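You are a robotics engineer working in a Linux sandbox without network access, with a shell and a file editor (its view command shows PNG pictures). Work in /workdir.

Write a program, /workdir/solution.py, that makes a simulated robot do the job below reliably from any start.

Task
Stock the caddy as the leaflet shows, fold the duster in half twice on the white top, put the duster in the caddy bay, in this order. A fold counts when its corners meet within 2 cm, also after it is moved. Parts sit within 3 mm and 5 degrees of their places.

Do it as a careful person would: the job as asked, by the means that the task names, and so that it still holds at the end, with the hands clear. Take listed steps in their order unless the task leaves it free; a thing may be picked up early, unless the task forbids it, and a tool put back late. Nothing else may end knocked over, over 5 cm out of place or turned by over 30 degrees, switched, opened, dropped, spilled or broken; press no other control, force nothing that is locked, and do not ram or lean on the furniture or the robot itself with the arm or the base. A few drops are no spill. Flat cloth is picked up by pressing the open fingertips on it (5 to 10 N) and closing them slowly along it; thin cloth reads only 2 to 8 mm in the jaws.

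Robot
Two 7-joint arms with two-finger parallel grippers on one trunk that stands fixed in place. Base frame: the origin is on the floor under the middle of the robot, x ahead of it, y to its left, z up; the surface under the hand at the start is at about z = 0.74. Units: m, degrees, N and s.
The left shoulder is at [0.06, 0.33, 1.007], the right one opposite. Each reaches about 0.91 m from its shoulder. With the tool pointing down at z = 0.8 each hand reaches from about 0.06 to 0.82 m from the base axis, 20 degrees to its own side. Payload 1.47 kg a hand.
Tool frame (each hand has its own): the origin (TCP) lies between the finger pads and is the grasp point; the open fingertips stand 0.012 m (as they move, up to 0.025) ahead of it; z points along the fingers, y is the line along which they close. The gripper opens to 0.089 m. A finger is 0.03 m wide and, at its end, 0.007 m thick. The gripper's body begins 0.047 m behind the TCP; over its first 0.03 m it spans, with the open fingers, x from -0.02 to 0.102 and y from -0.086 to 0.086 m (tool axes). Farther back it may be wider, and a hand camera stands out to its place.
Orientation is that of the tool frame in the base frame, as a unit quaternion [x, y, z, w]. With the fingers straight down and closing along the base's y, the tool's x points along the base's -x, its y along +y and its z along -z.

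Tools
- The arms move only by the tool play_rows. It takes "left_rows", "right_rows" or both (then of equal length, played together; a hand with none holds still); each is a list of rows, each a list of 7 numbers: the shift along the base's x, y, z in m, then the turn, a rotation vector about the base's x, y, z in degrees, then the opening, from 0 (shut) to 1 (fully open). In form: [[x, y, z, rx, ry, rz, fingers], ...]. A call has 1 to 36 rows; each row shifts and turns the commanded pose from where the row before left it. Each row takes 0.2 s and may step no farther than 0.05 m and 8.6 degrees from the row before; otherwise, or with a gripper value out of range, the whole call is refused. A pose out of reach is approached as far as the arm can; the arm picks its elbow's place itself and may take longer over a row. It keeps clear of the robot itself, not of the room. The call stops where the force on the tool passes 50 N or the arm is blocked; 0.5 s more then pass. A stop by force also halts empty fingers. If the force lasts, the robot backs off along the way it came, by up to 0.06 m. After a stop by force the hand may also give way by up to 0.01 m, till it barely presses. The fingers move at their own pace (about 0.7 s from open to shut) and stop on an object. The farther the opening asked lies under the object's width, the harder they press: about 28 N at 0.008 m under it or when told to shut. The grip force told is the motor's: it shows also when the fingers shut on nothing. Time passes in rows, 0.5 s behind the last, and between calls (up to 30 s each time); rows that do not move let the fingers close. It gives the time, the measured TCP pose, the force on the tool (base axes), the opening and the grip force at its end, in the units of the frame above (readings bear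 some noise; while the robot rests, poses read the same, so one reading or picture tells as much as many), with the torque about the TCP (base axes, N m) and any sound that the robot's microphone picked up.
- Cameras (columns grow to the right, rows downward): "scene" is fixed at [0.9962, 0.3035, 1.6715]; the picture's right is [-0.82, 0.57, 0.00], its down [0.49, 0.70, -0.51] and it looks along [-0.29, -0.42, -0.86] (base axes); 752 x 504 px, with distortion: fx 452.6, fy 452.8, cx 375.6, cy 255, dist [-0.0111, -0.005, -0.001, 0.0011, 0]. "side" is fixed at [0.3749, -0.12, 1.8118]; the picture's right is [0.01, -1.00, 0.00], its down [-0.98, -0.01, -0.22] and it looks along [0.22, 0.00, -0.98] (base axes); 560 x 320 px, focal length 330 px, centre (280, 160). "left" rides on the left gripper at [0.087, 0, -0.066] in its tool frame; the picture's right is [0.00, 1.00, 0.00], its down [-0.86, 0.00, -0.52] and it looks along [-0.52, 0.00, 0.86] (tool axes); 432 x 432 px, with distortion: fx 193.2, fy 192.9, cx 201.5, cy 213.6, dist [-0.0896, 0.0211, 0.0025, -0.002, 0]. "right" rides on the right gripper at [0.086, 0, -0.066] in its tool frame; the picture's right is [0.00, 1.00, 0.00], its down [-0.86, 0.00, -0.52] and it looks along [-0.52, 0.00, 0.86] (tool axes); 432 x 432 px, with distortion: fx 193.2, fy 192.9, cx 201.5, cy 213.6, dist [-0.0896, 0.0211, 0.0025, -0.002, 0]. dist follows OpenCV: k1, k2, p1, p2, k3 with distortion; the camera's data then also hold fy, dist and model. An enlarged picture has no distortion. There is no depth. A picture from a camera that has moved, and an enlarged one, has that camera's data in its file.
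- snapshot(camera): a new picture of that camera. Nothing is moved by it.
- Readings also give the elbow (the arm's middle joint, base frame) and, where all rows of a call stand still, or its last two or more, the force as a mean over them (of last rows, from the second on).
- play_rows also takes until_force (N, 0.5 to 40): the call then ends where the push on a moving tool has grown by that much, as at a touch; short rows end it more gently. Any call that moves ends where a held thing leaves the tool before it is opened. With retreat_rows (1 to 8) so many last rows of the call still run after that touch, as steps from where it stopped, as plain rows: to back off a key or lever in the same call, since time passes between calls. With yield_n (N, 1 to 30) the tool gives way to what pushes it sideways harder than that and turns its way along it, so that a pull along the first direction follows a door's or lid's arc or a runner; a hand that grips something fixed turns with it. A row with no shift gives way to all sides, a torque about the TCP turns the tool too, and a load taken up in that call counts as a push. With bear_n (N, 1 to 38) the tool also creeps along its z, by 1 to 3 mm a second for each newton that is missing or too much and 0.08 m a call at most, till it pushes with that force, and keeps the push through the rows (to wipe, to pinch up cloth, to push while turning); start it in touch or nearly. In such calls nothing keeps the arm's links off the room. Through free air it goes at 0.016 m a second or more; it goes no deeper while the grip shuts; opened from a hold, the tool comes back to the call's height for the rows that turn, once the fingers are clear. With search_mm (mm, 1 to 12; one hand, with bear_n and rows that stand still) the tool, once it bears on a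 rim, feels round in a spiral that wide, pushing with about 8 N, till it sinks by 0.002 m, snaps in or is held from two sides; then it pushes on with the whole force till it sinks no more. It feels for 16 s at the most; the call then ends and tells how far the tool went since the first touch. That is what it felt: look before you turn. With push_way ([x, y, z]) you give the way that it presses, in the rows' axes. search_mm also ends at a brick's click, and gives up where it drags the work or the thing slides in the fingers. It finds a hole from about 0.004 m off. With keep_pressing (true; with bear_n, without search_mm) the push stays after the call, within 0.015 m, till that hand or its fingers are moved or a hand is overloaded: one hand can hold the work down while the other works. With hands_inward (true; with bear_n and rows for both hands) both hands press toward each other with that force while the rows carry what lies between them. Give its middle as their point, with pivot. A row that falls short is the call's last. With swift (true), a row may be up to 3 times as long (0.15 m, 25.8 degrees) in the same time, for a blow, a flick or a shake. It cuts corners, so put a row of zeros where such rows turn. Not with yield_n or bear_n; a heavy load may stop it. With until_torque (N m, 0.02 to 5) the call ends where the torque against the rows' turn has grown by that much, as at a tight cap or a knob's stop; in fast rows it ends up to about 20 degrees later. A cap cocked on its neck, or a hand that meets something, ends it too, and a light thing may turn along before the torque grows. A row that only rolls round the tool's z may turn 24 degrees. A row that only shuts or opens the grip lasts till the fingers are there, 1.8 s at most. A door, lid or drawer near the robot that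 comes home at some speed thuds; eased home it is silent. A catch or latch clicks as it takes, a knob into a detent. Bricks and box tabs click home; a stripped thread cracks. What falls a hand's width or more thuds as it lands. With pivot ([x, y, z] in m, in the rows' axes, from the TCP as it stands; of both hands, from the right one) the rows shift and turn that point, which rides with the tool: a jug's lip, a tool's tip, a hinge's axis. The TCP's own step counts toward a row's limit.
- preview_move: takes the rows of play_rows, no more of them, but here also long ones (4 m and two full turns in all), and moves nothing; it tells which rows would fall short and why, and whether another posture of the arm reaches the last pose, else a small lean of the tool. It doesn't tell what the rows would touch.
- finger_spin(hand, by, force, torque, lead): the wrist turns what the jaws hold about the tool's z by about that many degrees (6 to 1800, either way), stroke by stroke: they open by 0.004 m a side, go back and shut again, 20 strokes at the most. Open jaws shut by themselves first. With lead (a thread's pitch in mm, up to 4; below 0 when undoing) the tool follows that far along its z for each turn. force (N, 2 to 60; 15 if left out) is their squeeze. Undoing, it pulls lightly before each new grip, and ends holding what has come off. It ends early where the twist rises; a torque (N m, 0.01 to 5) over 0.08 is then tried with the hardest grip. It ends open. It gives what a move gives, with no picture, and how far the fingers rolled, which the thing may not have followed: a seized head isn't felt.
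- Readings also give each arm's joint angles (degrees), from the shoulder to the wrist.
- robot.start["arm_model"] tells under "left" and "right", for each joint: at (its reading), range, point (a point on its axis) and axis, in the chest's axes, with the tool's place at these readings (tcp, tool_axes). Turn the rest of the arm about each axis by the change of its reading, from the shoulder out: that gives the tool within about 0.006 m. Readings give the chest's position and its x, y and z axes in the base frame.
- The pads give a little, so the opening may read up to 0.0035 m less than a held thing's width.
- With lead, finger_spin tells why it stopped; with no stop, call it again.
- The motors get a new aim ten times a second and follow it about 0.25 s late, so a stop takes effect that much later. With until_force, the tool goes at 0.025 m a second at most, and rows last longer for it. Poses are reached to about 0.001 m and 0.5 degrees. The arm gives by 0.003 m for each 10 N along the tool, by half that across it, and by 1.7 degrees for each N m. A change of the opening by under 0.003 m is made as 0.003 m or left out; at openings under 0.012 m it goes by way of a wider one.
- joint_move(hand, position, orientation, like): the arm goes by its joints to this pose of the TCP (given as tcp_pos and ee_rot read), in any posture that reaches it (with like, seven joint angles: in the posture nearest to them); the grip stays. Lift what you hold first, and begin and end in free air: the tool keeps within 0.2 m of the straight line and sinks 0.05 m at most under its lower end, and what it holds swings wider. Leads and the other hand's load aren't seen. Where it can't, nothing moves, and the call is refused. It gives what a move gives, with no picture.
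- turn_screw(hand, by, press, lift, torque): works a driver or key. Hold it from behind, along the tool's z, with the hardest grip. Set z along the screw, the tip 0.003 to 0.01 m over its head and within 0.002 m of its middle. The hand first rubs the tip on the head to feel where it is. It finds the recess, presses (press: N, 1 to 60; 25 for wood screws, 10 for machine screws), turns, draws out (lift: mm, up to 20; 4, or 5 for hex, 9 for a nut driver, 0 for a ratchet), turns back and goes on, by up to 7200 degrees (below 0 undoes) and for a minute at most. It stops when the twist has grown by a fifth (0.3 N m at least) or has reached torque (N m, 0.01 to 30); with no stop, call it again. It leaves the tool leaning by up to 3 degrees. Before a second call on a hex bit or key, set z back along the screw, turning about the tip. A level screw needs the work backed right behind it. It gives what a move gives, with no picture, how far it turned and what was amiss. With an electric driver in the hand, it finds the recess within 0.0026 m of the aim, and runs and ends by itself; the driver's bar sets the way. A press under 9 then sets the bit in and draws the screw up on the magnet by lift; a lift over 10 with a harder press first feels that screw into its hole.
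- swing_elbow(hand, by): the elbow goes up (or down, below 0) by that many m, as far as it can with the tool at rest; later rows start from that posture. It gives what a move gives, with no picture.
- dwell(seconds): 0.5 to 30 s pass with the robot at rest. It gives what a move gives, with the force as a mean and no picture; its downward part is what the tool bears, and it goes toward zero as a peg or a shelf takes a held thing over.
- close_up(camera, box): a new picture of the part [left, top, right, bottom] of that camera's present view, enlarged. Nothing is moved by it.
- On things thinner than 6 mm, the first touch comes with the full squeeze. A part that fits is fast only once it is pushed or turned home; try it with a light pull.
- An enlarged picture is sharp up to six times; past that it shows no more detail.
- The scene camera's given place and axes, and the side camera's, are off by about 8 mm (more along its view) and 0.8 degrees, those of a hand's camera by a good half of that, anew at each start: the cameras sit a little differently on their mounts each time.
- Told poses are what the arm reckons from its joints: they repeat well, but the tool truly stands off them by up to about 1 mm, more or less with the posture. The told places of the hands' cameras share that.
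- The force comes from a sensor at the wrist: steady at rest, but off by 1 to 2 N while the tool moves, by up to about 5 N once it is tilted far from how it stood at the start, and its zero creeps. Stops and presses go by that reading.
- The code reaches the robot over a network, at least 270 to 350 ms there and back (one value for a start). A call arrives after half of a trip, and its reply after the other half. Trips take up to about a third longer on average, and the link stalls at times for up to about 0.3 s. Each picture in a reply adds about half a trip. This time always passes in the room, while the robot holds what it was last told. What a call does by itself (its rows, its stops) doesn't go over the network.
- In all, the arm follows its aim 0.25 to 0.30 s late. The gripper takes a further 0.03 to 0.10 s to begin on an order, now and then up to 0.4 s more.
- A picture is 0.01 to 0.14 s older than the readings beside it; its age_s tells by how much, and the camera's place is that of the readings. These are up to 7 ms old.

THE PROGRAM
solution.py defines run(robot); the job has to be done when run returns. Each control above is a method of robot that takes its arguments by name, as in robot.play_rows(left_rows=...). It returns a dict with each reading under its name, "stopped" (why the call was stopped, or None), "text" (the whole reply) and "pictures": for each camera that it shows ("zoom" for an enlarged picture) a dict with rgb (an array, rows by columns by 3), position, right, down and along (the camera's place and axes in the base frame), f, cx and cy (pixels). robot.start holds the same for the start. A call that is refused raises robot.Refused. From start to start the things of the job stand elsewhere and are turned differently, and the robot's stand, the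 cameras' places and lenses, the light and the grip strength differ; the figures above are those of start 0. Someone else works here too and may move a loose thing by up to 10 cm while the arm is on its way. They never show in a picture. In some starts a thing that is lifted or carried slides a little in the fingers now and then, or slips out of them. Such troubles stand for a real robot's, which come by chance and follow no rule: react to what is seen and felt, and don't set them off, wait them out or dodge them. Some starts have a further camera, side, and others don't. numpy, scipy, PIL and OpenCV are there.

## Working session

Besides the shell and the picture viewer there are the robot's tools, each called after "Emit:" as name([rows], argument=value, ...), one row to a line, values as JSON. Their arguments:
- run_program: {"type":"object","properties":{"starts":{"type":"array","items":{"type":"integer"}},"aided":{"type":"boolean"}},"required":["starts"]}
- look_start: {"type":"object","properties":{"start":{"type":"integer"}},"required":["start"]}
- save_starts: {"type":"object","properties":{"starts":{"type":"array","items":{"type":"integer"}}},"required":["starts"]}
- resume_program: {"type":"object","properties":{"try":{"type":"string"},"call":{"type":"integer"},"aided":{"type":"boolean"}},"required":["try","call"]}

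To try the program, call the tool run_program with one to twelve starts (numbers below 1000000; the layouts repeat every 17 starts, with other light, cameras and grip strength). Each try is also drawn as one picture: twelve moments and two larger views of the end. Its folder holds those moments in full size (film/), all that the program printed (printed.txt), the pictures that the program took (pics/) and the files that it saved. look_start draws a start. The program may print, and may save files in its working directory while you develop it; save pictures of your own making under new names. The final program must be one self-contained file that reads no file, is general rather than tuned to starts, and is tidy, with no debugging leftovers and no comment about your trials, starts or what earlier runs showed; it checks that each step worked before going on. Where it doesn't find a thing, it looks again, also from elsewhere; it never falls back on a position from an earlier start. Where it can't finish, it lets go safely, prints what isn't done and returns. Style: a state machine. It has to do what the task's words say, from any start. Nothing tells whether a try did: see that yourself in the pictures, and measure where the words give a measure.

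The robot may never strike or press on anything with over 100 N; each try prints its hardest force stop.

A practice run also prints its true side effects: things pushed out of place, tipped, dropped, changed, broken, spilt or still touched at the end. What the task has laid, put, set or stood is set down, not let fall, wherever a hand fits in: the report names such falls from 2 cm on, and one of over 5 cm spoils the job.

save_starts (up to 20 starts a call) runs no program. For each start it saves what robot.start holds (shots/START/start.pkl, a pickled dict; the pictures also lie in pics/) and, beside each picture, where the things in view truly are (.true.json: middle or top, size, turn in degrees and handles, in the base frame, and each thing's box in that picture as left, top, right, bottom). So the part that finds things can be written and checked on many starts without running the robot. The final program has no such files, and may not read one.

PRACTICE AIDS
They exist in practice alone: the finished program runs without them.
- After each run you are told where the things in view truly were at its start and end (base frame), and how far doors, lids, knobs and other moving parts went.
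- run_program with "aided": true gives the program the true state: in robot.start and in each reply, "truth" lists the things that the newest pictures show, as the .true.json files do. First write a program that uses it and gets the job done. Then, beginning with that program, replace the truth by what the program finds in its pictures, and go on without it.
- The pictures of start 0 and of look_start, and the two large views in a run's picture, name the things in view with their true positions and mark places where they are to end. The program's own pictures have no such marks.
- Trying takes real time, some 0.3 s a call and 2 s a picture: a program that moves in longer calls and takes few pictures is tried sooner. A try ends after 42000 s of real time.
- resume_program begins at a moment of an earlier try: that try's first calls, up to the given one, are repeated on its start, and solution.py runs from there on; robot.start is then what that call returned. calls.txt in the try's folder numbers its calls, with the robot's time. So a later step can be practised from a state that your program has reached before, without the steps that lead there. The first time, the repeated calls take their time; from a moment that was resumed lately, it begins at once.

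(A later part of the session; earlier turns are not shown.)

```bash
cd /workdir/dev; python3 fe.py 043 | head -120; python3 t7.py 6 260 043_start4:410,429,450 043_start13:240,259,285 043_start12:302,321,342 043_start6:423,442,468 043_start23:249,268,294 043_start28:598,617,643
```

```text
4 ONClift [663,181,32] [696,185,38] [666,-150,33] [684,-145,37]
4 ONChang [871,106,27] [898,103,38] [770,-209,29] [788,-210,38]
4 FOLD_T429 [769,147,1] [769,141,1] [667,-176,1] [668,-172,3]
4 TWIlift [[14,13,50],[12,8,48],[-19,-10,28],[-8,-12,45]]
4 TWIhang [[16,-13,59],[13,-10,55],[-11,16,25],[-17,7,41]]
4 TURN_R450 [[-4,-9,2],[-5,-8,1],[14,13,2],[-4,4,2]]
4 CHECK_485 [[-19,49,8],[-17,46,7],[15,-28,13],[20,-66,7]]
4 ONClift [669,184,33] [690,182,35] [653,-140,29] [700,-147,37]
4 ONChang [874,106,28] [894,95,36] [767,-201,24] [790,-218,37]
4 FOLD_T630 [769,143,1] [771,141,8] [667,-179,4] [670,-172,1]
4 TWIlift [[23,-30,35],[34,1,48],[-40,33,2],[-16,-4,11]]
4 TWIhang [[-18,-37,31],[10,-46,54],[18,48,2],[-10,37,1]]
4 TURN_R651 [[-18,-53,2],[-25,-48,5],[23,58,1],[19,42,8]]
6 ONClift [680,194,34] [719,167,46] [661,-134,32] [677,-117,188]
6 ONChang [876,109,28] [905,61,43] [762,-198,25] [770,-185,181]
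6 FOLD_T442 [756,108,10] [769,146,8] [541,-114,36] [667,-170,1]
6 TWIlift [[-37,-21,41],[10,15,95],[17,8,54],[11,-1,54]]
6 TWIhang [[-48,38,20],[22,-12,102],[30,-15,56],[-5,-12,47]]
6 TURN_R468 [[18,28,1],[-33,-4,11],[8,-13,9],[6,-11,1]]
6 CHECK_502 [[40,-97,7],[49,29,15],[-48,37,30],[-42,30,8]]
12 ONClift [676,181,193] [679,185,29] [682,-143,31] [731,-99,61]
12 ONChang [858,102,186] [866,103,25] [787,-214,28] [853,-185,66]
12 FOLD_T321 [610,185,11] [766,144,2] [668,-175,1] [676,-132,3]
12 TWIlift [[-72,79,57],[19,-37,94],[25,-36,51],[29,-7,53]]
12 TWIhang [[49,51,55],[-44,23,39],[-17,-35,44],[12,-38,53]]
12 TURN_R342 [[9,60,22],[-13,13,1],[2,-36,1],[1,-36,3]]
12 CHECK_376 [[-6,-45,33],[36,-47,7],[-20,41,9],[-12,52,8]]
12 ONClift [663,202,28] [669,174,186] [640,-126,29] [717,-119,47]
12 ONChang [857,88,183] [871,112,26] [771,-200,25] [846,-211,51]
12 FOLD_T577 [619,164,28] [772,148,1] [667,-170,1] [675,-153,2]
12 TWIlift [[39,-10,52],[-71,70,66],[7,-29,49],[25,-30,51]]
12 TWIhang [[-1,-36,49],[58,61,76],[-30,11,17],[-26,-35,45]]
12 TURN_R598 [[3,-40,3],[-25,73,37],[18,4,2],[5,-36,2]]
13 ONClift [662,197,32] [681,195,41] [683,-133,16] [693,-134,16]
13 ONChang [870,117,26] [892,114,41] [781,-198,14] [797,-204,15]
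13 FOLD_T259 [768,156,5] [774,157,1] [687,-167,2] [688,-168,4]
13 TWIlift [[7,-22,54],[-9,-6,29],[-2,10,26],[4,19,51]]
13 TWIhang [[-21,-8,48],[-14,9,26],[12,3,28],[24,-3,57]]
13 TURN_R285 [[-17,-7,1],[13,11,1],[15,4,1],[-11,-6,3]]
13 ONClift [664,186,30] [678,185,34] [663,-138,34] [675,-150,36]
13 ONChang [864,113,26] [884,103,35] [773,-200,29] [777,-214,36]
13 FOLD_T404 [769,142,4] [771,146,1] [665,-178,6] [666,-169,1]
13 TWIlift [[2,16,30],[-4,-12,52],[0,-24,52],[1,20,50]]
13 TWIhang [[18,4,27],[-13,1,46],[-21,-6,43],[18,1,54]]
13 TURN_R425 [[20,6,3],[-5,1,4],[-10,-6,1],[-4,0,7]]
13 ONClift [657,192,29] [694,194,38] [643,-137,31] [665,-134,37]
13 ONChang [873,101,25] [897,101,37] [767,-209,28] [793,-213,39]
13 FOLD_T557 [769,143,7] [771,141,1] [666,-172,7] [667,-178,1]
13 TWIlift [[16,25,53],[-9,-27,56],[-15,-16,31],[10,19,52]]
13 TWIhang [[34,-10,61],[-35,4,48],[-25,12,25],[26,-6,57]]
13 TURN_R578 [[-5,-8,9],[-8,2,1],[18,12,3],[-6,-5,1]]
13 CHECK_620 [[6,8,15],[3,-1,7],[-15,-13,7],[8,7,8]]
14 ONClift [662,195,30] [684,192,36] [655,-136,31] [690,-138,35]
14 ONChang [876,107,25] [895,96,37] [771,-207,27] [790,-217,37]
14 FOLD_T377 [770,137,4] [774,143,1] [664,-179,1] [669,-176,1]
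14 TWIlift [[5,-16,50],[-10,-7,29],[-3,8,30],[8,14,49]]
14 TWIhang [[-15,-8,43],[-10,8,25],[6,6,26],[18,-7,55]]
14 TURN_R403 [[-14,-6,1],[11,6,2],[13,6,3],[-11,-7,2]]
14 ONClift [677,176,196] [678,195,34] [678,-134,30] [734,-112,54]
14 ONChang [857,90,188] [861,110,32] [784,-210,25] [845,-206,54]
14 FOLD_T524 [607,170,8] [769,146,1] [671,-175,1] [673,-149,3]
14 TWIlift [[31,-7,55],[22,-25,54],[-22,-45,53],[-32,77,46]]
14 TWIhang [[19,-35,58],[-30,-28,50],[-51,20,30],[61,44,51]]
14 TURN_R550 [[-2,-31,1],[-14,-9,1],[-1,0,1],[18,41,19]]
14 CHECK_583 [[-20,17,8],[-6,-1,7],[-13,-8,7],[38,-9,11]]
14 ONClift [669,176,31] [719,131,49] [673,-155,180] [676,-151,29]
14 ONChang [871,109,26] [908,46,49] [759,-199,26] [770,-209,179]
14 FOLD_T830 [754,99,4] [773,142,1] [525,-125,4] [670,-174,1]
14 TWIlift [[-89,-7,75],[29,5,153],[53,-1,106],[7,3,133]]
14 TWIhang [[-33,88,39],[13,-30,161],[15,-51,107],[6,-8,132]]
14 TURN_R861 [[68,80,16],[-44,-23,9],[1,-50,1],[-24,-7,13]]
15 ONClift [683,181,191] [706,183,33] [676,-130,192] [676,-144,30]
15 ONChang [865,104,186] [883,103,28] [762,-205,26] [767,-193,186]
15 FOLD_T314 [621,188,6] [772,141,2] [522,-117,9] [668,-176,1]
15 TWIlift [[85,-37,111],[-98,11,46],[-72,40,45],[86,-13,127]]
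15 TWIhang [[-17,-92,106],[-1,99,42],[28,82,54],[-10,-88,122]]
15 TURN_R345 [[-29,-89,4],[34,89,3],[40,83,16],[-45,-84,4]]
15 ONClift [669,197,32] [691,180,35] [657,-134,12] [678,-151,49]
15 ONChang [883,116,29] [900,92,39] [773,-196,8] [777,-215,54]
15 FOLD_T570 [771,136,8] [778,151,1] [651,-177,5] [695,-174,1]
15 FOLD_T581 [771,136,8] [778,151,1] [651,-177,5] [695,-174,1]
15 FOLD_T592 [771,136,8] [778,151,1] [651,-177,5] [695,-174,1]
15 ONClift [681,167,32] [686,175,37] [697,-154,32] [715,-125,51]
15 ONChang [881,99,26] [884,104,38] [785,-209,27] [813,-190,52]
15 FOLD_T713 [773,143,3] [775,143,1] [665,-143,18] [673,-175,3]
15 TWIlift [[-1,-11,27],[-24,-21,80],[17,12,50],[8,21,28]]
15 TWIhang [[-13,-3,32],[-25,20,78],[15,-15,64],[22,-3,39]]
15 TURN_R739 [[27,-2,1],[-52,29,1],[2,-17,1],[23,-9,1]]
16 ONClift [688,168,35] [723,156,48] [676,-128,195] [699,-152,31]
16 ONChang [884,95,29] [926,64,51] [767,-180,187] [778,-203,26]
16 FOLD_T579 [764,122,4] [771,140,9] [529,-99,15] [669,-173,3]
16 TWIlift [[42,-33,44],[46,7,56],[12,35,52],[-100,-9,69]]
16 TWIhang [[-7,-41,39],[26,-26,61],[43,21,62],[-63,46,45]]
16 TURN_R600 [[12,-46,1],[1,-30,10],[13,13,3],[-25,62,1]]
21 ONClift [670,185,33] [672,190,136] [673,-125,193] [682,-144,35]
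21 ONChang [883,101,28] [898,102,139] [766,-187,186] [776,-208,30]
21 FOLD_T295 [675,174,4] [770,142,1] [531,-109,8] [663,-173,10]
21 FOLD_T321 [698,132,5] [779,70,1] [570,-101,8] [716,-119,11]
23 ONClift [652,191,35] [670,194,32] [648,-140,34] [666,-142,36]
23 ONChang [861,110,31] [874,108,27] [772,-207,29] [783,-216,37]
23 FOLD_T268 [767,144,1] [772,145,2] [667,-174,1] [667,-176,3]
23 TWIlift [[-9,-10,32],[-2,-19,52],[14,15,50],[-4,13,30]]
23 TWIhang [[-15,9,29],[-22,2,46],[22,-15,60],[16,5,37]]
23 TURN_R294 [[14,4,1],[-23,12,1],[-6,-15,2],[13,0,1]]
23 CHECK_336 [[-6,-23,7],[21,-1,7],[-1,30,8],[-14,-6,18]]
23 ONClift [676,173,188] [682,192,30] [696,-122,41] [751,-117,65]
23 ONChang [859,94,183] [881,105,26] [796,-196,35] [863,-208,68]
23 FOLD_T546 [633,173,30] [770,149,1] [666,-162,15] [676,-147,12]
23 TWIlift [[-1,-43,57],[-3,-43,55],[28,19,53],[-23,68,48]]
23 TWIhang [[-32,-6,45],[-32,-5,43],[19,-20,56],[46,30,57]]
23 TURN_R567 [[-9,-20,1],[-6,-4,1],[0,-27,3],[16,50,8]]
25 ONClift [675,179,32] [695,185,37] [671,-150,32] [674,-146,39]
25 ONChang [884,100,27] [898,102,36] [778,-212,27] [787,-211,40]
25 FOLD_T249 [770,146,2] [770,143,1] [663,-169,3] [668,-176,1]
25 TWIlift [[-9,-23,31],[-12,-24,51],[15,17,52],[5,29,33]]
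25 TWIhang [[-27,3,26],[-25,3,44],[22,-11,59],[29,6,37]]
25 TURN_R275 [[12,1,1],[-16,2,1],[-8,-9,6],[13,5,8]]
25 ONClift [681,189,36] [683,177,33] [660,-150,30] [675,-134,39]
25 ONChang [880,103,37] [882,90,28] [766,-216,25] [778,-203,41]
25 FOLD_T395 [768,142,2] [769,138,1] [664,-162,6] [667,-182,3]Exception ignored on flushing sys.stdout:
BrokenPipeError: [Errno 32] Broken pipe
```

View /workdir/v/a.png

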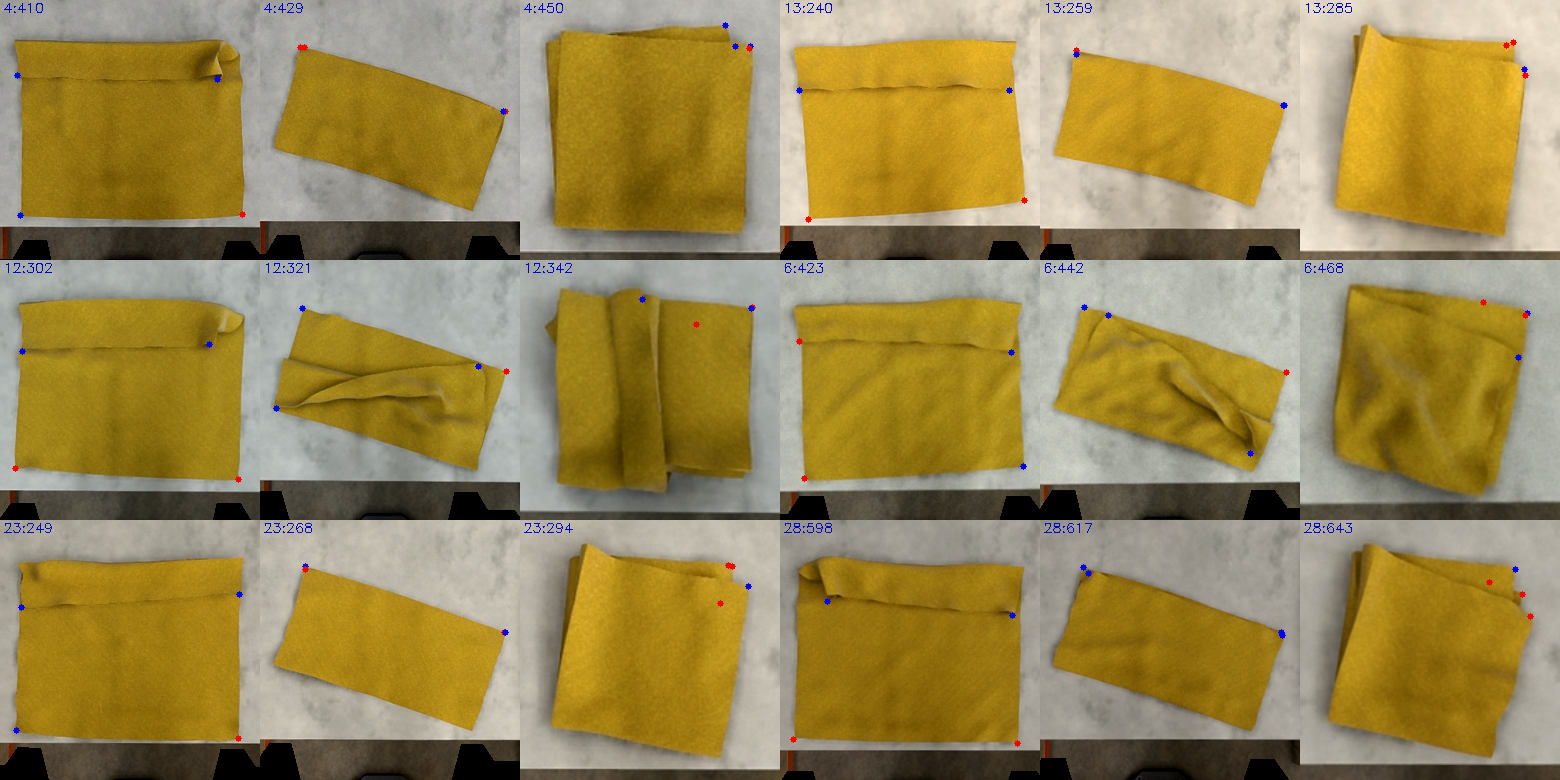

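```bash
cd /workdir/dev; awk '/^259 pic/,/^285 pic/' ../runs/043_start13/log.txt | cut -c1-260; echo; awk '/STATE FOLD_TWICE/,/STATE TURN/' ../runs/042_start7/log.txt | cut -c1-260
```

```text
259 pic right 
  # outline 0.48 True [0.6562 0.0128] TRUE [2, 7, 333, 334, 335, 336]
  # box [0.6561 0.0126] -14.2928 [0.1663 0.3275] [0.1751 0.3393] 0.0062
  # VARIANT gap2 0.036
260 play_ t541.3/938 |r[ 0.7266 -0.0044  0.8479] F[-0.3 -0.1 -0.1] g36.4/0 J[16, 62, 28, 48, -35, 67, 54]  
261 play_ t544.9/941 |l[0.5622 0.169  0.8882] F[0.7 0.4 0.5] g35.1/0 J[-3, 17, 22, 110, -8, 54, 123]  
262 play_ t548.4/944 |l[0.5622 0.1182 0.8579] F[-0.2 -0.1  1. ] g35.1/0 J[66, 16, -40, 132, 19, 12, 176]  
263 play_ t549.9/945 |l[0.5926 0.0298 0.8472] F[ 0.  -0.1  1.4] g35.1/0 J[76, 34, -47, 115, 40, 21, 170]  
264 pic left 
  # pinch left [0.59   0.0294] 165.7072 -25 1.0
265 pic right 
  # pinch right [ 0.7173 -0.003 ] -14.2928 12 1.0
266 play_ t553.6/950 |l[0.5927 0.028  0.776 ] F[-0.1 -0.3  1.3] g35.1/0 J[70, 42, -38, 112, 54, 15, 161] |r[ 0.7246 -0.0047  0.7725] F[ 0.  -0.4  0.3] g36.4/0 J[16, 67, 26, 52, -37, 59, 57]  
267 play_ t555.1/956 |l[0.5938 0.0277 0.7706] F[-1.1 -0.6  4. ] g35.1/0 J[70, 43, -37, 112, 54, 14, 160] |r[ 0.7256 -0.0041  0.7689] F[-2.1 -0.6  6.4] g36.9/1 J[16, 67, 26, 51, -37, 59, 57]  
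268 play_ t563.2/1007 |l[0.5956 0.0288 0.7711] F[0.7 0.2 6.8] g6.0/4 J[70, 43, -37, 112, 54, 14, 160] |r[ 0.7262 -0.0031  0.7694] F[-2.   0.2  8.5] g9.1/26 J[16, 68, 26, 51, -37, 59, 57]  
269 play_ t565.3/1022 |l[0.593  0.0281 0.7742] F[ 0.9 -0.5  1.1] g6.0/5 J[70, 43, -38, 112, 53, 15, 161] |r[ 0.726  -0.0019  0.7776] F[-0.4  2.1  7.9] g3.1/28 J[16, 66, 26, 51, -37, 59, 57]  
  # gaps [0.006, 0.0031]
270 play_ t566.8/1034 |r[ 0.7244 -0.0049  0.7822] F[-0.3  0.   0.2] g43.7/0 J[16, 66, 26, 51, -36, 60, 57]  
271 play_ t568.0/1042 |r[ 0.7262 -0.0052  0.7739] F[-0.2 -0.2  0.4] g43.7/0 J[16, 67, 26, 51, -37, 59, 57]  
272 play_ t569.5/1052 |r[ 0.7268 -0.0049  0.7685] F[-1.1 -0.5  5.7] g43.9/1 J[16, 67, 25, 51, -37, 58, 57]  
273 play_ t577.2/1100 |r[ 0.7281 -0.0044  0.7698] F[-1.2 -0.4  7.6] g6.5/4 J[17, 67, 25, 51, -37, 58, 58]  
274 play_ t578.7/1109 |r[ 0.7261 -0.0056  0.7705] F[-0.3 -0.3  0.8] g3.9/28 J[17, 67, 25, 51, -36, 59, 58]  
  # gaps [0.0039]
275 play_ t582.2/1130 |l[0.5742 0.0278 0.9444] F[-0.3 -0.3  1.1] g6.0/4 J[100, 37, -77, 113, 46, 39, 168] |r[ 0.7047 -0.0052  0.9464] F[ 0.  -0.4 -0.4] g3.9/28 J[17, 53, 27, 48, -32, 76, 54]  
  # lifted TRUE [18, 27, 34, 36, 41, 43] [[0.734, -0.029, 0.794], [0.718, -0.013, 0.769], [0.725, 0.003, 0.766], [0.731, 0.012, 0.791]]
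277 play_ t588.3/1167 |l[0.7834 0.0547 0.9329] F[-0.7 -0.6  1.1] g5.7/4 J[23, 41, 2, 84, 75, 5, 30] |r[ 0.7834 -0.0808  0.9334] F[ 0.2 -0.6  0.5] g3.9/28 J[32, 41, -12, 81, -56, 29, 165]  
  # hanging TRUE [27, 29, 32, 40, 46, 50] [[0.789, -0.109, 0.788], [0.796, -0.092, 0.766], [0.822, -0.098, 0.768], [0.834, -0.104, 0.797]]
279 play_ t594.2/1205 |l[0.5286 0.055  0.773 ] F[-0.7 -0.4  1.1] g5.7/4 J[50, 25, -18, 130, 174, 29, -58] |r[ 0.5267 -0.0809  0.7736] F[ 0.4 -0.5  0.6] g3.9/28 J[104, 60, -63, 137, -3, -6, 164]  
280 play_ t596.5/1215 |l[0.5288 0.0547 0.7731] F[-0.7 -0.6  1.1] g23.7/0 J[50, 25, -18, 130, 174, 29, -58] |r[ 0.5269 -0.0809  0.7737] F[ 0.3 -0.1  0.7] g23.7/0 J[104, 60, -63, 137, -3, -6, 164]  
281 play_ t599.2/1221 |l[0.4869 0.08   0.8872] F[-1.  -0.5  1.2] g23.7/0 J[52, 0, -21, 138, 175, 13, -66] |r[ 0.4821 -0.0683  0.8912] F[ 0.2 -0.2  0.5] g23.7/0 J[130, 50, -84, 144, 7, 10, 147]  
282 joint t603.8/1224 |l[0.4595 0.3303 1.0796] F[-0.3 -0.5  1.5] g23.7/0 J[7, -38, -6, 143, -5, 45, 4]  
283 joint t607.9/1227 |r[ 0.4598 -0.3305  1.0805] F[ 0.1 -0.2  0.4] g23.7/0 J[7, -38, -6, 143, -6, 45, 4]  
  # STATE TURN_ROUND 607.9
284 play_ t611.3/1229 |r[ 0.5027 -0.0203  0.9792] F[-0.4 -0.4  0.2] g88.4/0 J[3, -1, 37, 124, -31, 37, 62]  
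285 pic right 

  # STATE FOLD_TWICE 534.0
266 play_ t537.5/982 |r[0.5049 0.0293 0.9798] F[ 0.  -0.5 -0.3] g88.9/0 J[7, 8, 39, 115, -39, 43, 70]  
267 pic right 
  # outline 0.48 True [0.6468 0.0103] TRUE [4, 5, 332, 333, 334, 335]
  # box [0.6467 0.0104] -17.6514 [0.1652 0.3294] [0.172  0.3363] 0.0061
  # VARIANT gap2 0.05
268 play_ t541.2/986 |r[ 0.7133 -0.01    0.8455] F[-0.4 -0.6 -0.7] g50.2/0 J[16, 62, 27, 47, -31, 71, 56]  
269 play_ t544.8/988 |l[0.5555 0.1701 0.886 ] F[ 0.5  0.7 -0.6] g50.2/0 J[-3, 16, 23, 112, -8, 54, 123]  
270 play_ t547.7/990 |l[0.5554 0.1193 0.8567] F[0.5 1.  0.1] g50.2/0 J[56, 12, -30, 134, 14, 10, 176]  
271 play_ t550.0/992 |l[0.586  0.0314 0.8463] F[ 0.2  0.5 -0.1] g50.2/0 J[66, 27, -35, 118, 26, 16, 176]  
272 pic left 
  # pinch left [0.5823 0.0309] 162.3486 -25 1.0
273 pic right 
  # pinch right [ 0.7064 -0.0086] -17.6514 8 1.0
274 play_ t553.5/997 |l[0.5846 0.0298 0.7749] F[ 0.   0.9 -0.1] g50.2/0 J[64, 38, -30, 116, 47, 11, 160] |r[ 0.7116 -0.0104  0.7713] F[-0.1 -0.5 -0.2] g50.2/0 J[16, 66, 26, 52, -33, 62, 58]  
275 play_ t555.0/1001 |l[0.585  0.0294 0.7679] F[-1.8  1.7  5.8] g50.9/1 J[63, 39, -29, 115, 48, 10, 160] |r[ 0.7124 -0.0099  0.7668] F[-1.7 -1.3  5.3] g50.5/1 J[16, 67, 26, 51, -33, 62, 58]  
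276 play_ t563.1/1059 |l[0.5874 0.0297 0.7699] F[0.1 2.3 7.7] g5.7/7 J[63, 39, -29, 115, 48, 9, 159] |r[ 0.7137 -0.0094  0.7688] F[-1.6 -1.1  8.3] g5.3/28 J[15, 66, 26, 53, -33, 60, 58]  
277 play_ t564.6/1073 |l[0.5848 0.0297 0.7721] F[ 0.4  0.9 -0.5] g5.3/6 J[64, 38, -30, 116, 48, 10, 160] |r[ 0.7112 -0.0105  0.7693] F[-0.2  0.   0.3] g5.3/28 J[15, 66, 25, 53, -33, 61, 58]  
  # gaps [0.0053, 0.0053]
278 play_ t568.1/1106 |l[0.5653 0.0286 0.9449] F[-0.1  0.4 -0.8] g5.3/6 J[101, 31, -75, 116, 41, 35, 167] |r[ 0.6905 -0.0103  0.9463] F[-0.3 -0.6 -0.5] g5.3/28 J[17, 52, 28, 48, -28, 79, 55]  
  # lifted TRUE [2, 9, 11, 22, 23, 31] [[0.71, -0.01, 0.767], [0.7, -0.029, 0.773], [0.713, -0.001, 0.773], [0.71, -0.009, 0.769]]
280 play_ t574.9/1151 |l[0.7862 0.0518 0.9327] F[ 0.1  1.  -0.6] g5.3/6 J[16, 41, 13, 85, 63, 1, 37] |r[ 0.7849 -0.0793  0.9329] F[ 0.  -0.3 -0.3] g4.9/28 J[34, 41, -16, 83, -53, 21, 163]  
  # hanging TRUE [12, 16, 19, 25, 30, 39] [[0.808, -0.096, 0.763], [0.798, -0.091, 0.766], [0.834, -0.101, 0.778], [0.823, -0.092, 0.766]]
282 play_ t581.6/1193 |l[0.5306 0.0516 0.7716] F[-0.1  1.  -0.2] g5.3/6 J[-25, 75, 66, 137, 22, -66, 37] |r[ 0.5303 -0.0788  0.7742] F[ 0.7 -0.6 -0.2] g4.9/28 J[102, 60, -65, 138, -16, -12, 174]  
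283 play_ t583.3/1202 |l[0.5308 0.0517 0.772 ] F[0.1 1.  0.8] g23.9/0 J[-25, 75, 66, 137, 22, -66, 37] |r[ 0.5302 -0.0788  0.7742] F[ 0.4 -0.5 -0.2] g23.9/0 J[102, 60, -65, 138, -16, -12, 174]  
284 play_ t586.0/1207 |l[0.489  0.0771 0.8872] F[ 0.   0.6 -0.2] g23.9/0 J[-39, 59, 87, 150, 42, -63, 36] |r[ 0.4842 -0.0696  0.8921] F[ 0.2 -0.2  0.1] g23.9/0 J[129, 46, -85, 146, 4, 3, 147]  
285 joint t589.2/1209 |l[0.4597 0.33   1.0791] F[ 0.5  0.6 -0.3] g23.9/0 J[6, -39, -5, 144, -6, 45, 4]  
286 joint t593.1/1212 |r[ 0.4586 -0.3303  1.0807] F[ 0.2 -0.4 -0.2] g23.9/0 J[7, -38, -6, 143, -6, 45, 4]  
  # STATE TURN_ROUND 593.1
```

```bash
cd /workdir/dev; for r in 041 042 043; do for d in ../runs/${r}_start*; do awk -v d=${d##*/} '/STATE/{st=$3} st=="FOLD_TWICE" && /gaps|VARIANT/{printf "%s ", $0} st=="TURN_ROUND" && /outline/{print d, $0}' $d/log.txt; done; done | sed 's/  # //g; s/VARIANT gap2//; s/outline.*TRUE//' | cut -c1-200
```

```text
041_start0  [6, 8, 10, 13, 15, 18]
041_start1  [24, 95, 109, 116, 179, 187]
041_start5  [12, 22, 25, 27, 28, 28]
041_start7  [5, 11, 11, 13, 14, 14]
041_start8  [3, 10, 11, 11, 12, 14]
041_start9  [6, 7, 11, 27, 28, 30]
 0.05 gaps [0.0053, 0.0053] 042_start7  [2, 8, 8, 10, 10, 10]
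 0.078 gaps [0.004, 0.0045] 043_start12  [2, 50, 51, 56, 97, 99]
 0.078 gaps [0.0032, 0.0032] 043_start12  [5, 41, 46, 89, 117, 121]
 0.036 gaps [0.006, 0.0031] gaps [0.0039] 043_start13  [6, 7, 28, 29, 34, 35]
 0.078 gaps [0.0065, 0.0039] 043_start13  [3, 9, 10, 25, 26, 32]
 0.078 gaps [0.0039, 0.0044] 043_start13  [7, 9, 13, 28, 29, 31]
 0.036 gaps [0.0027, 0.0024] gaps [0.0044, 0.004] 043_start14  [2, 3, 26, 27, 28, 30]
 0.05 gaps [0.0036, 0.0027] gaps [0.0032] 043_start14  [16, 25, 31, 49, 63, 77]
 0.078 gaps [0.0036, 0.0027] gaps [0.0027] gaps [0.0044] 043_start14  [26, 51, 53, 127, 147, 152]
 0.064 gaps [0.0068, 0.0027] gaps [0.0031] gaps [0.0048] 043_start15  [16, 17, 186, 188, 189, 190]
 0.036 VARIANT gap2 0.078 VARIANT gap2 0.036 VARIANT gap2 0.05 gaps [0.0037, 0.0027] gaps [0.0048] 043_start15  [8, 22, 29, 71, 84, 85]
 0.064 gaps [0.004, 0.0035] 043_start16  [21, 46, 59, 62, 97, 114]
 0.036 gaps [0.004, 0.0025] gaps [0.0025] gaps [0.0025] gaps [0.0036] gaps [0.0025] gaps [0.004] VARIANT gap2 0.05 gaps [0.0043, 0.0024] gaps [0.0043] 043_start23  [4, 24, 28, 32, 38, 38]
 0.078 gaps [0.0052, 0.0076] 043_start23  [12, 16, 25, 59, 75, 80]
 0.036 gaps [0.0021, 0.0025] gaps [0.004, 0.004] 043_start25  [8, 14, 23, 25, 28, 30]
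 0.036 gaps [0.0021, 0.0025] gaps [0.0029, 0.004] gaps [0.0032] 043_start25  [19, 22, 26, 34, 37, 37]
 0.036 gaps [0.0023, 0.0023] gaps [0.0037, 0.0028] gaps [0.0032] 043_start26  [10, 13, 128, 135, 140, 147]
 0.05 gaps [0.0044, 0.0039] 043_start26  [12, 12, 16, 16, 25, 29]
gaps [0.0023, 0.0076]  0.05 gaps [0.0023, 0.0029] gaps [0.004, 0.0029] gaps [0.0029] gaps [0.0052] gaps [0.0023] gaps [0.0023] VARIANT gap2 0.05 gaps [0.004, 0.0029] gaps [0.004] 043_start28  [23, 25,
 0.078 gaps [0.0059, 0.0043] 043_start4  [2, 12, 13, 21, 29, 29]
 0.064 gaps [0.0036, 0.0073] 043_start4  [9, 18, 101, 102, 117, 118]
 0.05 gaps [0.0047, 0.0029] gaps [0.0036] 043_start6  [8, 41, 41, 42, 43, 61]
```

```bash
cd /workdir/dev; for d in ../runs/03[5-9]_start* ../runs/041_start*; do [ -f $d/log.txt ] && awk -v d=${d##*/} '/STATE/{st=$3} st=="FOLD_TWICE" && /pinch right/{n=0;on=1} on&&/play_/{n++; if(n>=3&&n<=5){s=""; for(i=1;i<=NF;i++) if($i ~ /^g[0-9]/) s=s" "$i; printf "%s;", s}} st=="FOLD_TWICE" && /lifted/{on=0; printf " %s", $0} st=="TURN_ROUND" && /outline/{print " ", d, $0}' $d/log.txt; done | sed 's/  # //g; s/outline.*TRUE//' | cut -c1-260; python3 fe.py 041
```

```text
 g2.9/6 g4.0/7; g2.5/5 g4.0/6; g2.5/5 g4.0/7; lifted TRUE [9, 23, 51, 52, 68, 69] [[0.677, -0.001, 0.773], [0.686, 0.0, 0.771], [0.683, 0.051, 0.771], [0.674, 0.066, 0.786]]  041_start0  [6, 8, 10, 13, 15, 18]
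 g2.8/7 g3.2/4; g2.4/6 g2.8/4; g2.0/6 g2.8/5; lifted TRUE [61, 107, 110, 144, 147, 155] [[0.677, -0.007, 0.774], [0.58, -0.052, 0.747], [0.584, 0.103, 0.743], [0.672, 0.054, 0.78]]  041_start1  [24, 95, 109, 116, 179, 187]
 g5.3/19 g5.6/19; g4.3/17 g5.6/18; g4.3/17 g5.6/19; lifted TRUE [24, 27, 27, 33, 33, 54] [[0.684, 0.021, 0.767], [0.665, 0.022, 0.781], [0.683, -0.005, 0.774], [0.673, 0.047, 0.785]]  041_start5  [12, 22, 25, 27, 28, 28]
 g4.2/28 g4.9/19; g4.2/27 g4.9/19; g4.2/27 g4.9/18; lifted TRUE [11, 16, 18, 23, 26, 38] [[0.683, 0.028, 0.766], [0.676, 0.012, 0.771], [0.679, 0.05, 0.772], [0.687, 0.036, 0.773]]  041_start7  [5, 11, 11, 13, 14, 14]
 g4.4/18 g6.3/18; g4.0/18 g6.3/18; g4.0/18 g6.3/18; lifted TRUE [4, 17, 17, 19, 20, 31] [[0.684, 0.002, 0.775], [0.681, 0.033, 0.773], [0.682, 0.018, 0.765], [0.68, 0.015, 0.765]]  041_start8  [3, 10, 11, 11, 12, 14]
 g3.2/8 g4.8/28; g2.7/6 g4.8/28; g2.4/6 g4.8/28; lifted TRUE [13, 20, 26, 38, 44, 55] [[0.682, 0.01, 0.773], [0.671, -0.007, 0.774], [0.678, 0.048, 0.775], [0.681, 0.036, 0.771]]  041_start9  [6, 7, 11, 27, 28, 30]
0 ONClift [696,243,30] [700,238,39] [718,-88,29] [734,-88,35]
0 ONChang [820,186,27] [827,179,41] [809,-145,25] [823,-148,39]
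0 FOLD_T303 [691,185,3] [697,190,1] [688,-149,2] [698,-146,1]
0 TWIlift [[-3,-30,33],[6,-29,31],[3,22,31],[-6,37,46]]
0 TWIhang [[0,-28,33],[9,-27,31],[2,23,32],[-10,33,46]]
0 TURN_R325 [[-5,3,1],[4,0,2],[9,-3,3],[-8,-1,7]]
1 ONClift [644,191,34] [685,175,47] [673,-144,33] [701,-146,43]
1 ONChang [805,188,30] [847,172,48] [819,-146,29] [821,-153,42]
1 FOLD_T266 [680,167,34] [697,191,5] [692,-153,8] [698,-147,7]
1 TWIlift [[49,-32,34],[-48,-76,7],[-44,78,3],[44,30,40]]
1 TWIhang [[1,-74,28],[-70,30,8],[-1,119,4],[70,-76,48]]
1 TURN_R287 [[-13,-67,1],[-20,42,1],[56,97,16],[-23,-72,22]]
5 ONClift [667,249,31] [708,232,45] [667,-66,41] [708,-84,37]
5 ONChang [791,187,26] [838,168,44] [785,-129,39] [821,-148,38]
5 FOLD_T336 [691,174,20] [697,187,3] [679,-131,1] [692,-150,10]
5 TWIlift [[8,0,27],[-11,1,41],[7,-26,34],[-3,26,45]]
5 TWIhang [[8,1,28],[-11,0,42],[8,-27,35],[-4,26,48]]
5 TURN_R358 [[12,-6,6],[-6,15,5],[1,-6,1],[-7,-4,25]]
7 ONClift [659,173,33] [689,174,40] [673,-159,30] [699,-157,36]
7 ONChang [800,186,28] [826,187,40] [796,-147,26] [820,-145,37]
7 FOLD_T261 [694,189,9] [698,188,1] [696,-145,3] [699,-147,1]
7 TWIlift [[2,-3,26],[-5,-20,31],[-2,19,32],[6,4,33]]
7 TWIhang [[1,0,29],[0,-26,35],[-6,20,34],[3,4,33]]
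7 TURN_R284 [[6,3,3],[-8,1,1],[-2,-4,12],[3,-1,3]]
8 ONClift [686,265,33] [726,254,41] [640,-62,32] [675,-67,34]
8 ONChang [790,187,29] [828,182,42] [798,-144,28] [825,-144,35]
8 FOLD_T312 [695,184,6] [698,188,5] [695,-148,3] [696,-147,1]
8 TWIlift [[2,-15,35],[-1,16,33],[0,1,25],[-2,-2,25]]
8 TWIhang [[-19,-1,30],[21,-3,39],[-1,2,23],[-2,1,22]]
8 TURN_R333 [[-7,-1,1],[-4,-2,11],[6,1,7],[4,2,5]]
9 ONClift [681,191,33] [717,188,40] [677,-132,34] [695,-142,47]
9 ONChang [803,185,27] [832,185,39] [811,-138,29] [836,-145,47]
9 FOLD_T295 [693,187,4] [696,187,1] [686,-147,20] [695,-144,3]
9 TWIlift [[4,-12,33],[-7,-29,34],[0,26,35],[3,14,31]]
9 TWIhang [[7,-8,34],[-4,-33,35],[-4,28,37],[2,14,32]]
9 TURN_R317 [[3,-6,1],[-13,16,1],[2,-9,6],[9,-2,1]]
```

```bash
cd /workdir/dev; cat base.py; sed -n 1,175p stock.py
```

```text
import collections
import contextlib
import enum
import functools
import itertools
import math
import time

import cv2
import numpy as np
from scipy import ndimage, optimize
from scipy.spatial.transform import Rotation

UP = np.array([0.0, 0.0, 1.0])
DOWN = [0.0, 0.0, -1.0]
FULL_GAP = 0.0889
SIDES = ("left", "right")
OUTWARD = {"left": 1, "right": -1}
LEAN = 30.0


def unit(v):
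    v = np.asarray(v, float)
    return v / max(np.linalg.norm(v), 1e-12)


def heading(yaw):
    return np.array([math.cos(math.radians(yaw)), math.sin(math.radians(yaw)), 0.0])


def bearing_of(v):
    return math.degrees(math.atan2(v[1], v[0]))


def wrap(angle, period=360.0):
    return (angle + period / 2) % period - period / 2


def at_height(p, z):
    return np.array([p[0], p[1], z], float)


def turn(rotvec_deg):
    return Rotation.from_rotvec(rotvec_deg, degrees=True).as_matrix()


def turn_between(a, b):
    return Rotation.from_matrix(b @ a.T).as_rotvec(degrees=True)


def tool_axes(yaw, lean=0.0, roll=0.0):
    """Tool axes with the camera on the side of `yaw` and the fingers leaning that way by `lean`."""
    h, t = heading(yaw), math.radians(lean)
    z = math.sin(t) * h - math.cos(t) * UP
    x = math.cos(t) * h + math.sin(t) * UP
    return turn(h * roll) @ np.column_stack([x, np.cross(z, x), z])


def tip_length(gap):
    """How far the fingertips stand ahead of the TCP at this opening."""
    return 0.012 + math.sqrt(0.055 ** 2 - (gap / 2 - 0.009) ** 2) - 0.042


# ---------------------------------------------------------------- what is on the top

Grip = collections.namedtuple("Grip", "tcp yaw lean gap width")


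class Bench:
    """What is known of the top and the things on it."""

    def __init__(self, rig):
        self.rig = rig
        self.top, self.front = 0.74, None
        self.caddy, self.hand = None, "right"
        self.parts, self.seated, self.duster = [], set(), []

    def park(self, side):
        place = np.array([0.46, 0.33 * OUTWARD[side], self.top + 0.34])
        if math.dist(self.rig.pos(side), place) > 0.01:
            self.rig.swing(side, place, tool_axes(0, LEAN))

    def rise(self, side, height):
        here = self.rig.pos(side)
        if here[2] < self.top + height - 0.003:
            self.rig.go(side, (at_height(here, self.top + height),))

    def travel(self, tcp, axes, gap=None, side=None):
        self.rig.travel(side or self.hand, tcp, axes, gap, self.top + 0.19)

    def look_down(self, eye, yaw, at):
        """A picture of the points `at` by the working hand, from the place `eye` or as near to it as the arm gets."""
        rig, side = self.rig, self.hand
        poses = [eye_pose(eye - back * heading(rig.azimuth(side, eye)), yaw, lean)
                 for back in np.arange(0, 0.4, 0.02) for lean in (LEAN, 40)]
        self.rise(side, 0.11)
        self.travel(*next(pose for pose in poses if rig.slack(side, *pose) > 0.005), FULL_GAP)
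        return rig.look(side, at)

    def find_caddy(self):
        rig, views = self.rig, []
        for side in SIDES:
            self.rise(side, 0.2)
            self.park(side)
            rig.grip(side, FULL_GAP)
            views.append(rig.look(side))
        for x, y in ((0.6, -0.35), (0.6, 0.35), (0.6, 0.0), (None, None)):
            self.caddy = find_caddy(views, self.top)
            if self.caddy is not None:
                self.hand = "left" if self.caddy.origin[1] > 0 else "right"
                return
            if x is not None:
                side = "left" if y > 0 else "right"
                rig.go(side, ([x, y, self.top + 0.3], tool_axes(0, LEAN)))
                views.append(rig.look(side))
                self.park(side)
        raise Trouble("the caddy was not found")

    def block_corners(self):
        return self.caddy.world([[a, b, 0] for a in (-0.09, 0.035) for b in (-0.135, 0.135)])

    def calibrate(self):
        """Learns how the working hand's camera sits, and the top's height, from several views of the block."""
        rig, side, views = self.rig, self.hand, []
        for distance, yaw, lean in ((0.21, 0, 30), (0.21, 45, 30), (0.25, 50, 48), (0.19, 0, 18), (0.21, -45, 30),
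                                    (0.25, -50, 48)):
            pose = aim_pose(self.caddy.origin, distance, self.caddy.yaw + yaw, lean)
            if rig.slack(side, *pose) > 0:
                self.travel(*pose)
                views.append(rig.look(side, self.block_corners()))
        if len(views) < 3:
            raise Trouble("the caddy is out of reach")
        rough, _, _ = fit_caddy(views[:1], self.caddy, np.zeros(6))
        caddy, mount, share = fit_caddy(views, rough, np.zeros(6), True, reaches=(0.014, 0.01, 0.005, 0.0025, 0.0015))
        note("calibrated", caddy.origin, caddy.yaw, mount, share)
        if share < 0.6:
            raise Trouble("the caddy's edges were not made out")
        self.caddy, rig.mount[side], self.top = caddy, mount, caddy.origin[2] - Caddy.BLOCK

    def track_caddy(self, view, others=()):
        """Brings the caddy's pose up to date from a view of its block. Tells whether the edges fit."""
        filled = [index for kind, index in self.seated if kind is CAPACITOR]
        for reaches in ((0.004, 0.002, 0.0015), (0.012, 0.006, 0.003, 0.0015)):
            view.hide([p.hull(0.002) for p in (*self.stocked(), *others)])
            caddy, _, share = fit_caddy([view], self.caddy, self.rig.mount[self.hand], filled=filled, reaches=reaches)
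            view.hide([])
            note("caddy", caddy.origin, caddy.yaw, share)
            if share > 0.62:
                self.caddy = caddy
                return True
        return False

    def relocate_caddy(self):
        """Finds the caddy anew from high above."""
        views = []
        for aside in (0.0, 0.12, -0.12):
            eye = self.caddy.world([-0.16, aside, 0.3])
            views.append(self.look_down(eye, 0, around(at_height(eye, self.top) + [0.06, 0, 0], 0.3)))
            if self.track_caddy(views[-1]):
                return
            self.caddy = find_caddy(views, self.top) or self.caddy
            if self.track_caddy(views[-1]):
                return

    def seat(self, kind, index):
        """A part as it sits in its place."""
        if kind is CAPACITOR:
            return Part(kind, self.caddy.world([0, index * Caddy.PITCH, kind.pin]))
        return Part(kind, self.caddy.world([Caddy.PIN_ROW, index * Caddy.PITCH, 0]))

    def stocked(self):
        return [self.seat(*place) for place in self.seated]

    def levels(self):
        """The heights at which a loose part may rest, each with the test for where that can be."""
        def free_block(xy):
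            ok = self.caddy.on_block(xy, 0.005)
            for part in self.stocked():
                ok &= np.linalg.norm(xy - part.foot[:2], axis=-1) > 0.022
            return ok

        def free_top(xy):
            reach = np.linalg.norm(xy - self.rig.shoulder[self.hand][:2], axis=-1)
            return (self.caddy.distance(xy) > 0.008) & (self.inland(xy) > 0.004) & (reach < 0.89)

        return [(self.top, free_top),
                (self.top + Caddy.FLOOR, lambda xy: self.caddy.in_bay(xy, 0.008)), (self.top + Caddy.BLOCK, free_block)]

    def level_of(self, part):
        return min(self.levels(), key=lambda level: abs(level[0] - part.level))

    def inland(self, points):
        """How far points lie behind the top's near edge."""
        return points[..., 0] - self.front[0] - self.front[1] * points[..., 1]

    def detect(self, views, low, high, level, allowed, close=False):
        """What looks like a part on a level, standing or lying."""
        standing = find_parts(views, low, high, level, allowed, 0.001 if close else 0.0015)
        for view in views:
            view.hide([] if close else [p.hull(0.002) for p in self.stocked() + standing if p.score > 0.88])
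        lying = find_lying(views, low, high, level, allowed, *((0.001, 5) if close else (0.002, 10)))
        for view in views:
            view.hide([])
        return standing + lying

    def survey(self, wide):
        """Finds the loose parts beside the caddy; if `wide`, also farther off and on the caddy."""
        out, views = OUTWARD[self.hand], []
        eyes = [(0.66, 0.2), (0.66, 0.0), (0.56, 0.1)]
        if wide:
            eyes += [(0.58, -0.16), (0.8, 0.08), (0.8, 0.36), (0.7, 0.56), (0.6, 0.38)]
        for x, y in eyes:
            eye = np.array([x, y * out, self.top + 0.33])
            views.append(self.look_down(eye, 0, at_height(eye, self.top) + [[0.3, 0, 0], [-0.15, 0.24, 0], [-0.15, -0.24, 0]]))
        self.front = self.front or find_front(views, self.top)
        half = 0.55 if wide else 0.36
        low, high = [self.front[0] - 0.04, 0.1 * out - half], [0.97, 0.1 * out + half]
        finds = [p for level in self.levels()[:3 if wide else 1] for p in self.detect(views, low, high, *level)]
        self.parts = apart([p for p in finds if p.score > 0.6], lambda p: p.score - 0.2 * p.lying)
        plan = Plan(low, high, 0.012)
        yellow = plan.mean(views, self.top + 0.01, lambda view: view.yellow > 0.17)[0] > 0.6
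        heights = np.minimum(ndimage.distance_transform_edt(yellow) * plan.step, 0.065)
        self.duster = [solid(xy, self.top + z, 0.008) for xy, z in zip(plan.xy[yellow], heights[yellow])]
        note("survey", self.front, len(self.duster), [(p.kind.name, p.middle.round(3).tolist(), p.lying and round(bearing_of(p.axis)), round(float(p.score), 2)) for p in self.parts])

    def close_look(self, part, yaw):
        """Looks at a part and its neighbours from right above. Gives the part as seen, or None if it is not there."""
        view = self.look_down(at_height(part.middle, self.top + 0.215) - 0.01 * heading(yaw), yaw,
                              around(at_height(part.middle, part.level + 0.03), 0.085))
        finds = self.detect([view], part.middle - 0.075, part.middle + 0.075, *self.level_of(part), True)
        fits = [verified(p, view) for p in finds]
        fresh = apart([p for p in fits if p.score > 0.6])
        note("close look", [(p.kind.name, p.middle.round(4).tolist(), p.lying and round(bearing_of(p.axis)), round(float(p.score), 2)) for p in fits])
        fresh = [p.reversed() if p.lying and p.axis @ part.axis < 0 else p for p in fresh]
        self.parts = fresh + [p for p in self.parts if p is not part and all(math.dist(p.middle[:2], q.middle[:2]) > (
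            0.04 if p.lying or q.lying else 0.02) for q in fresh)]
```

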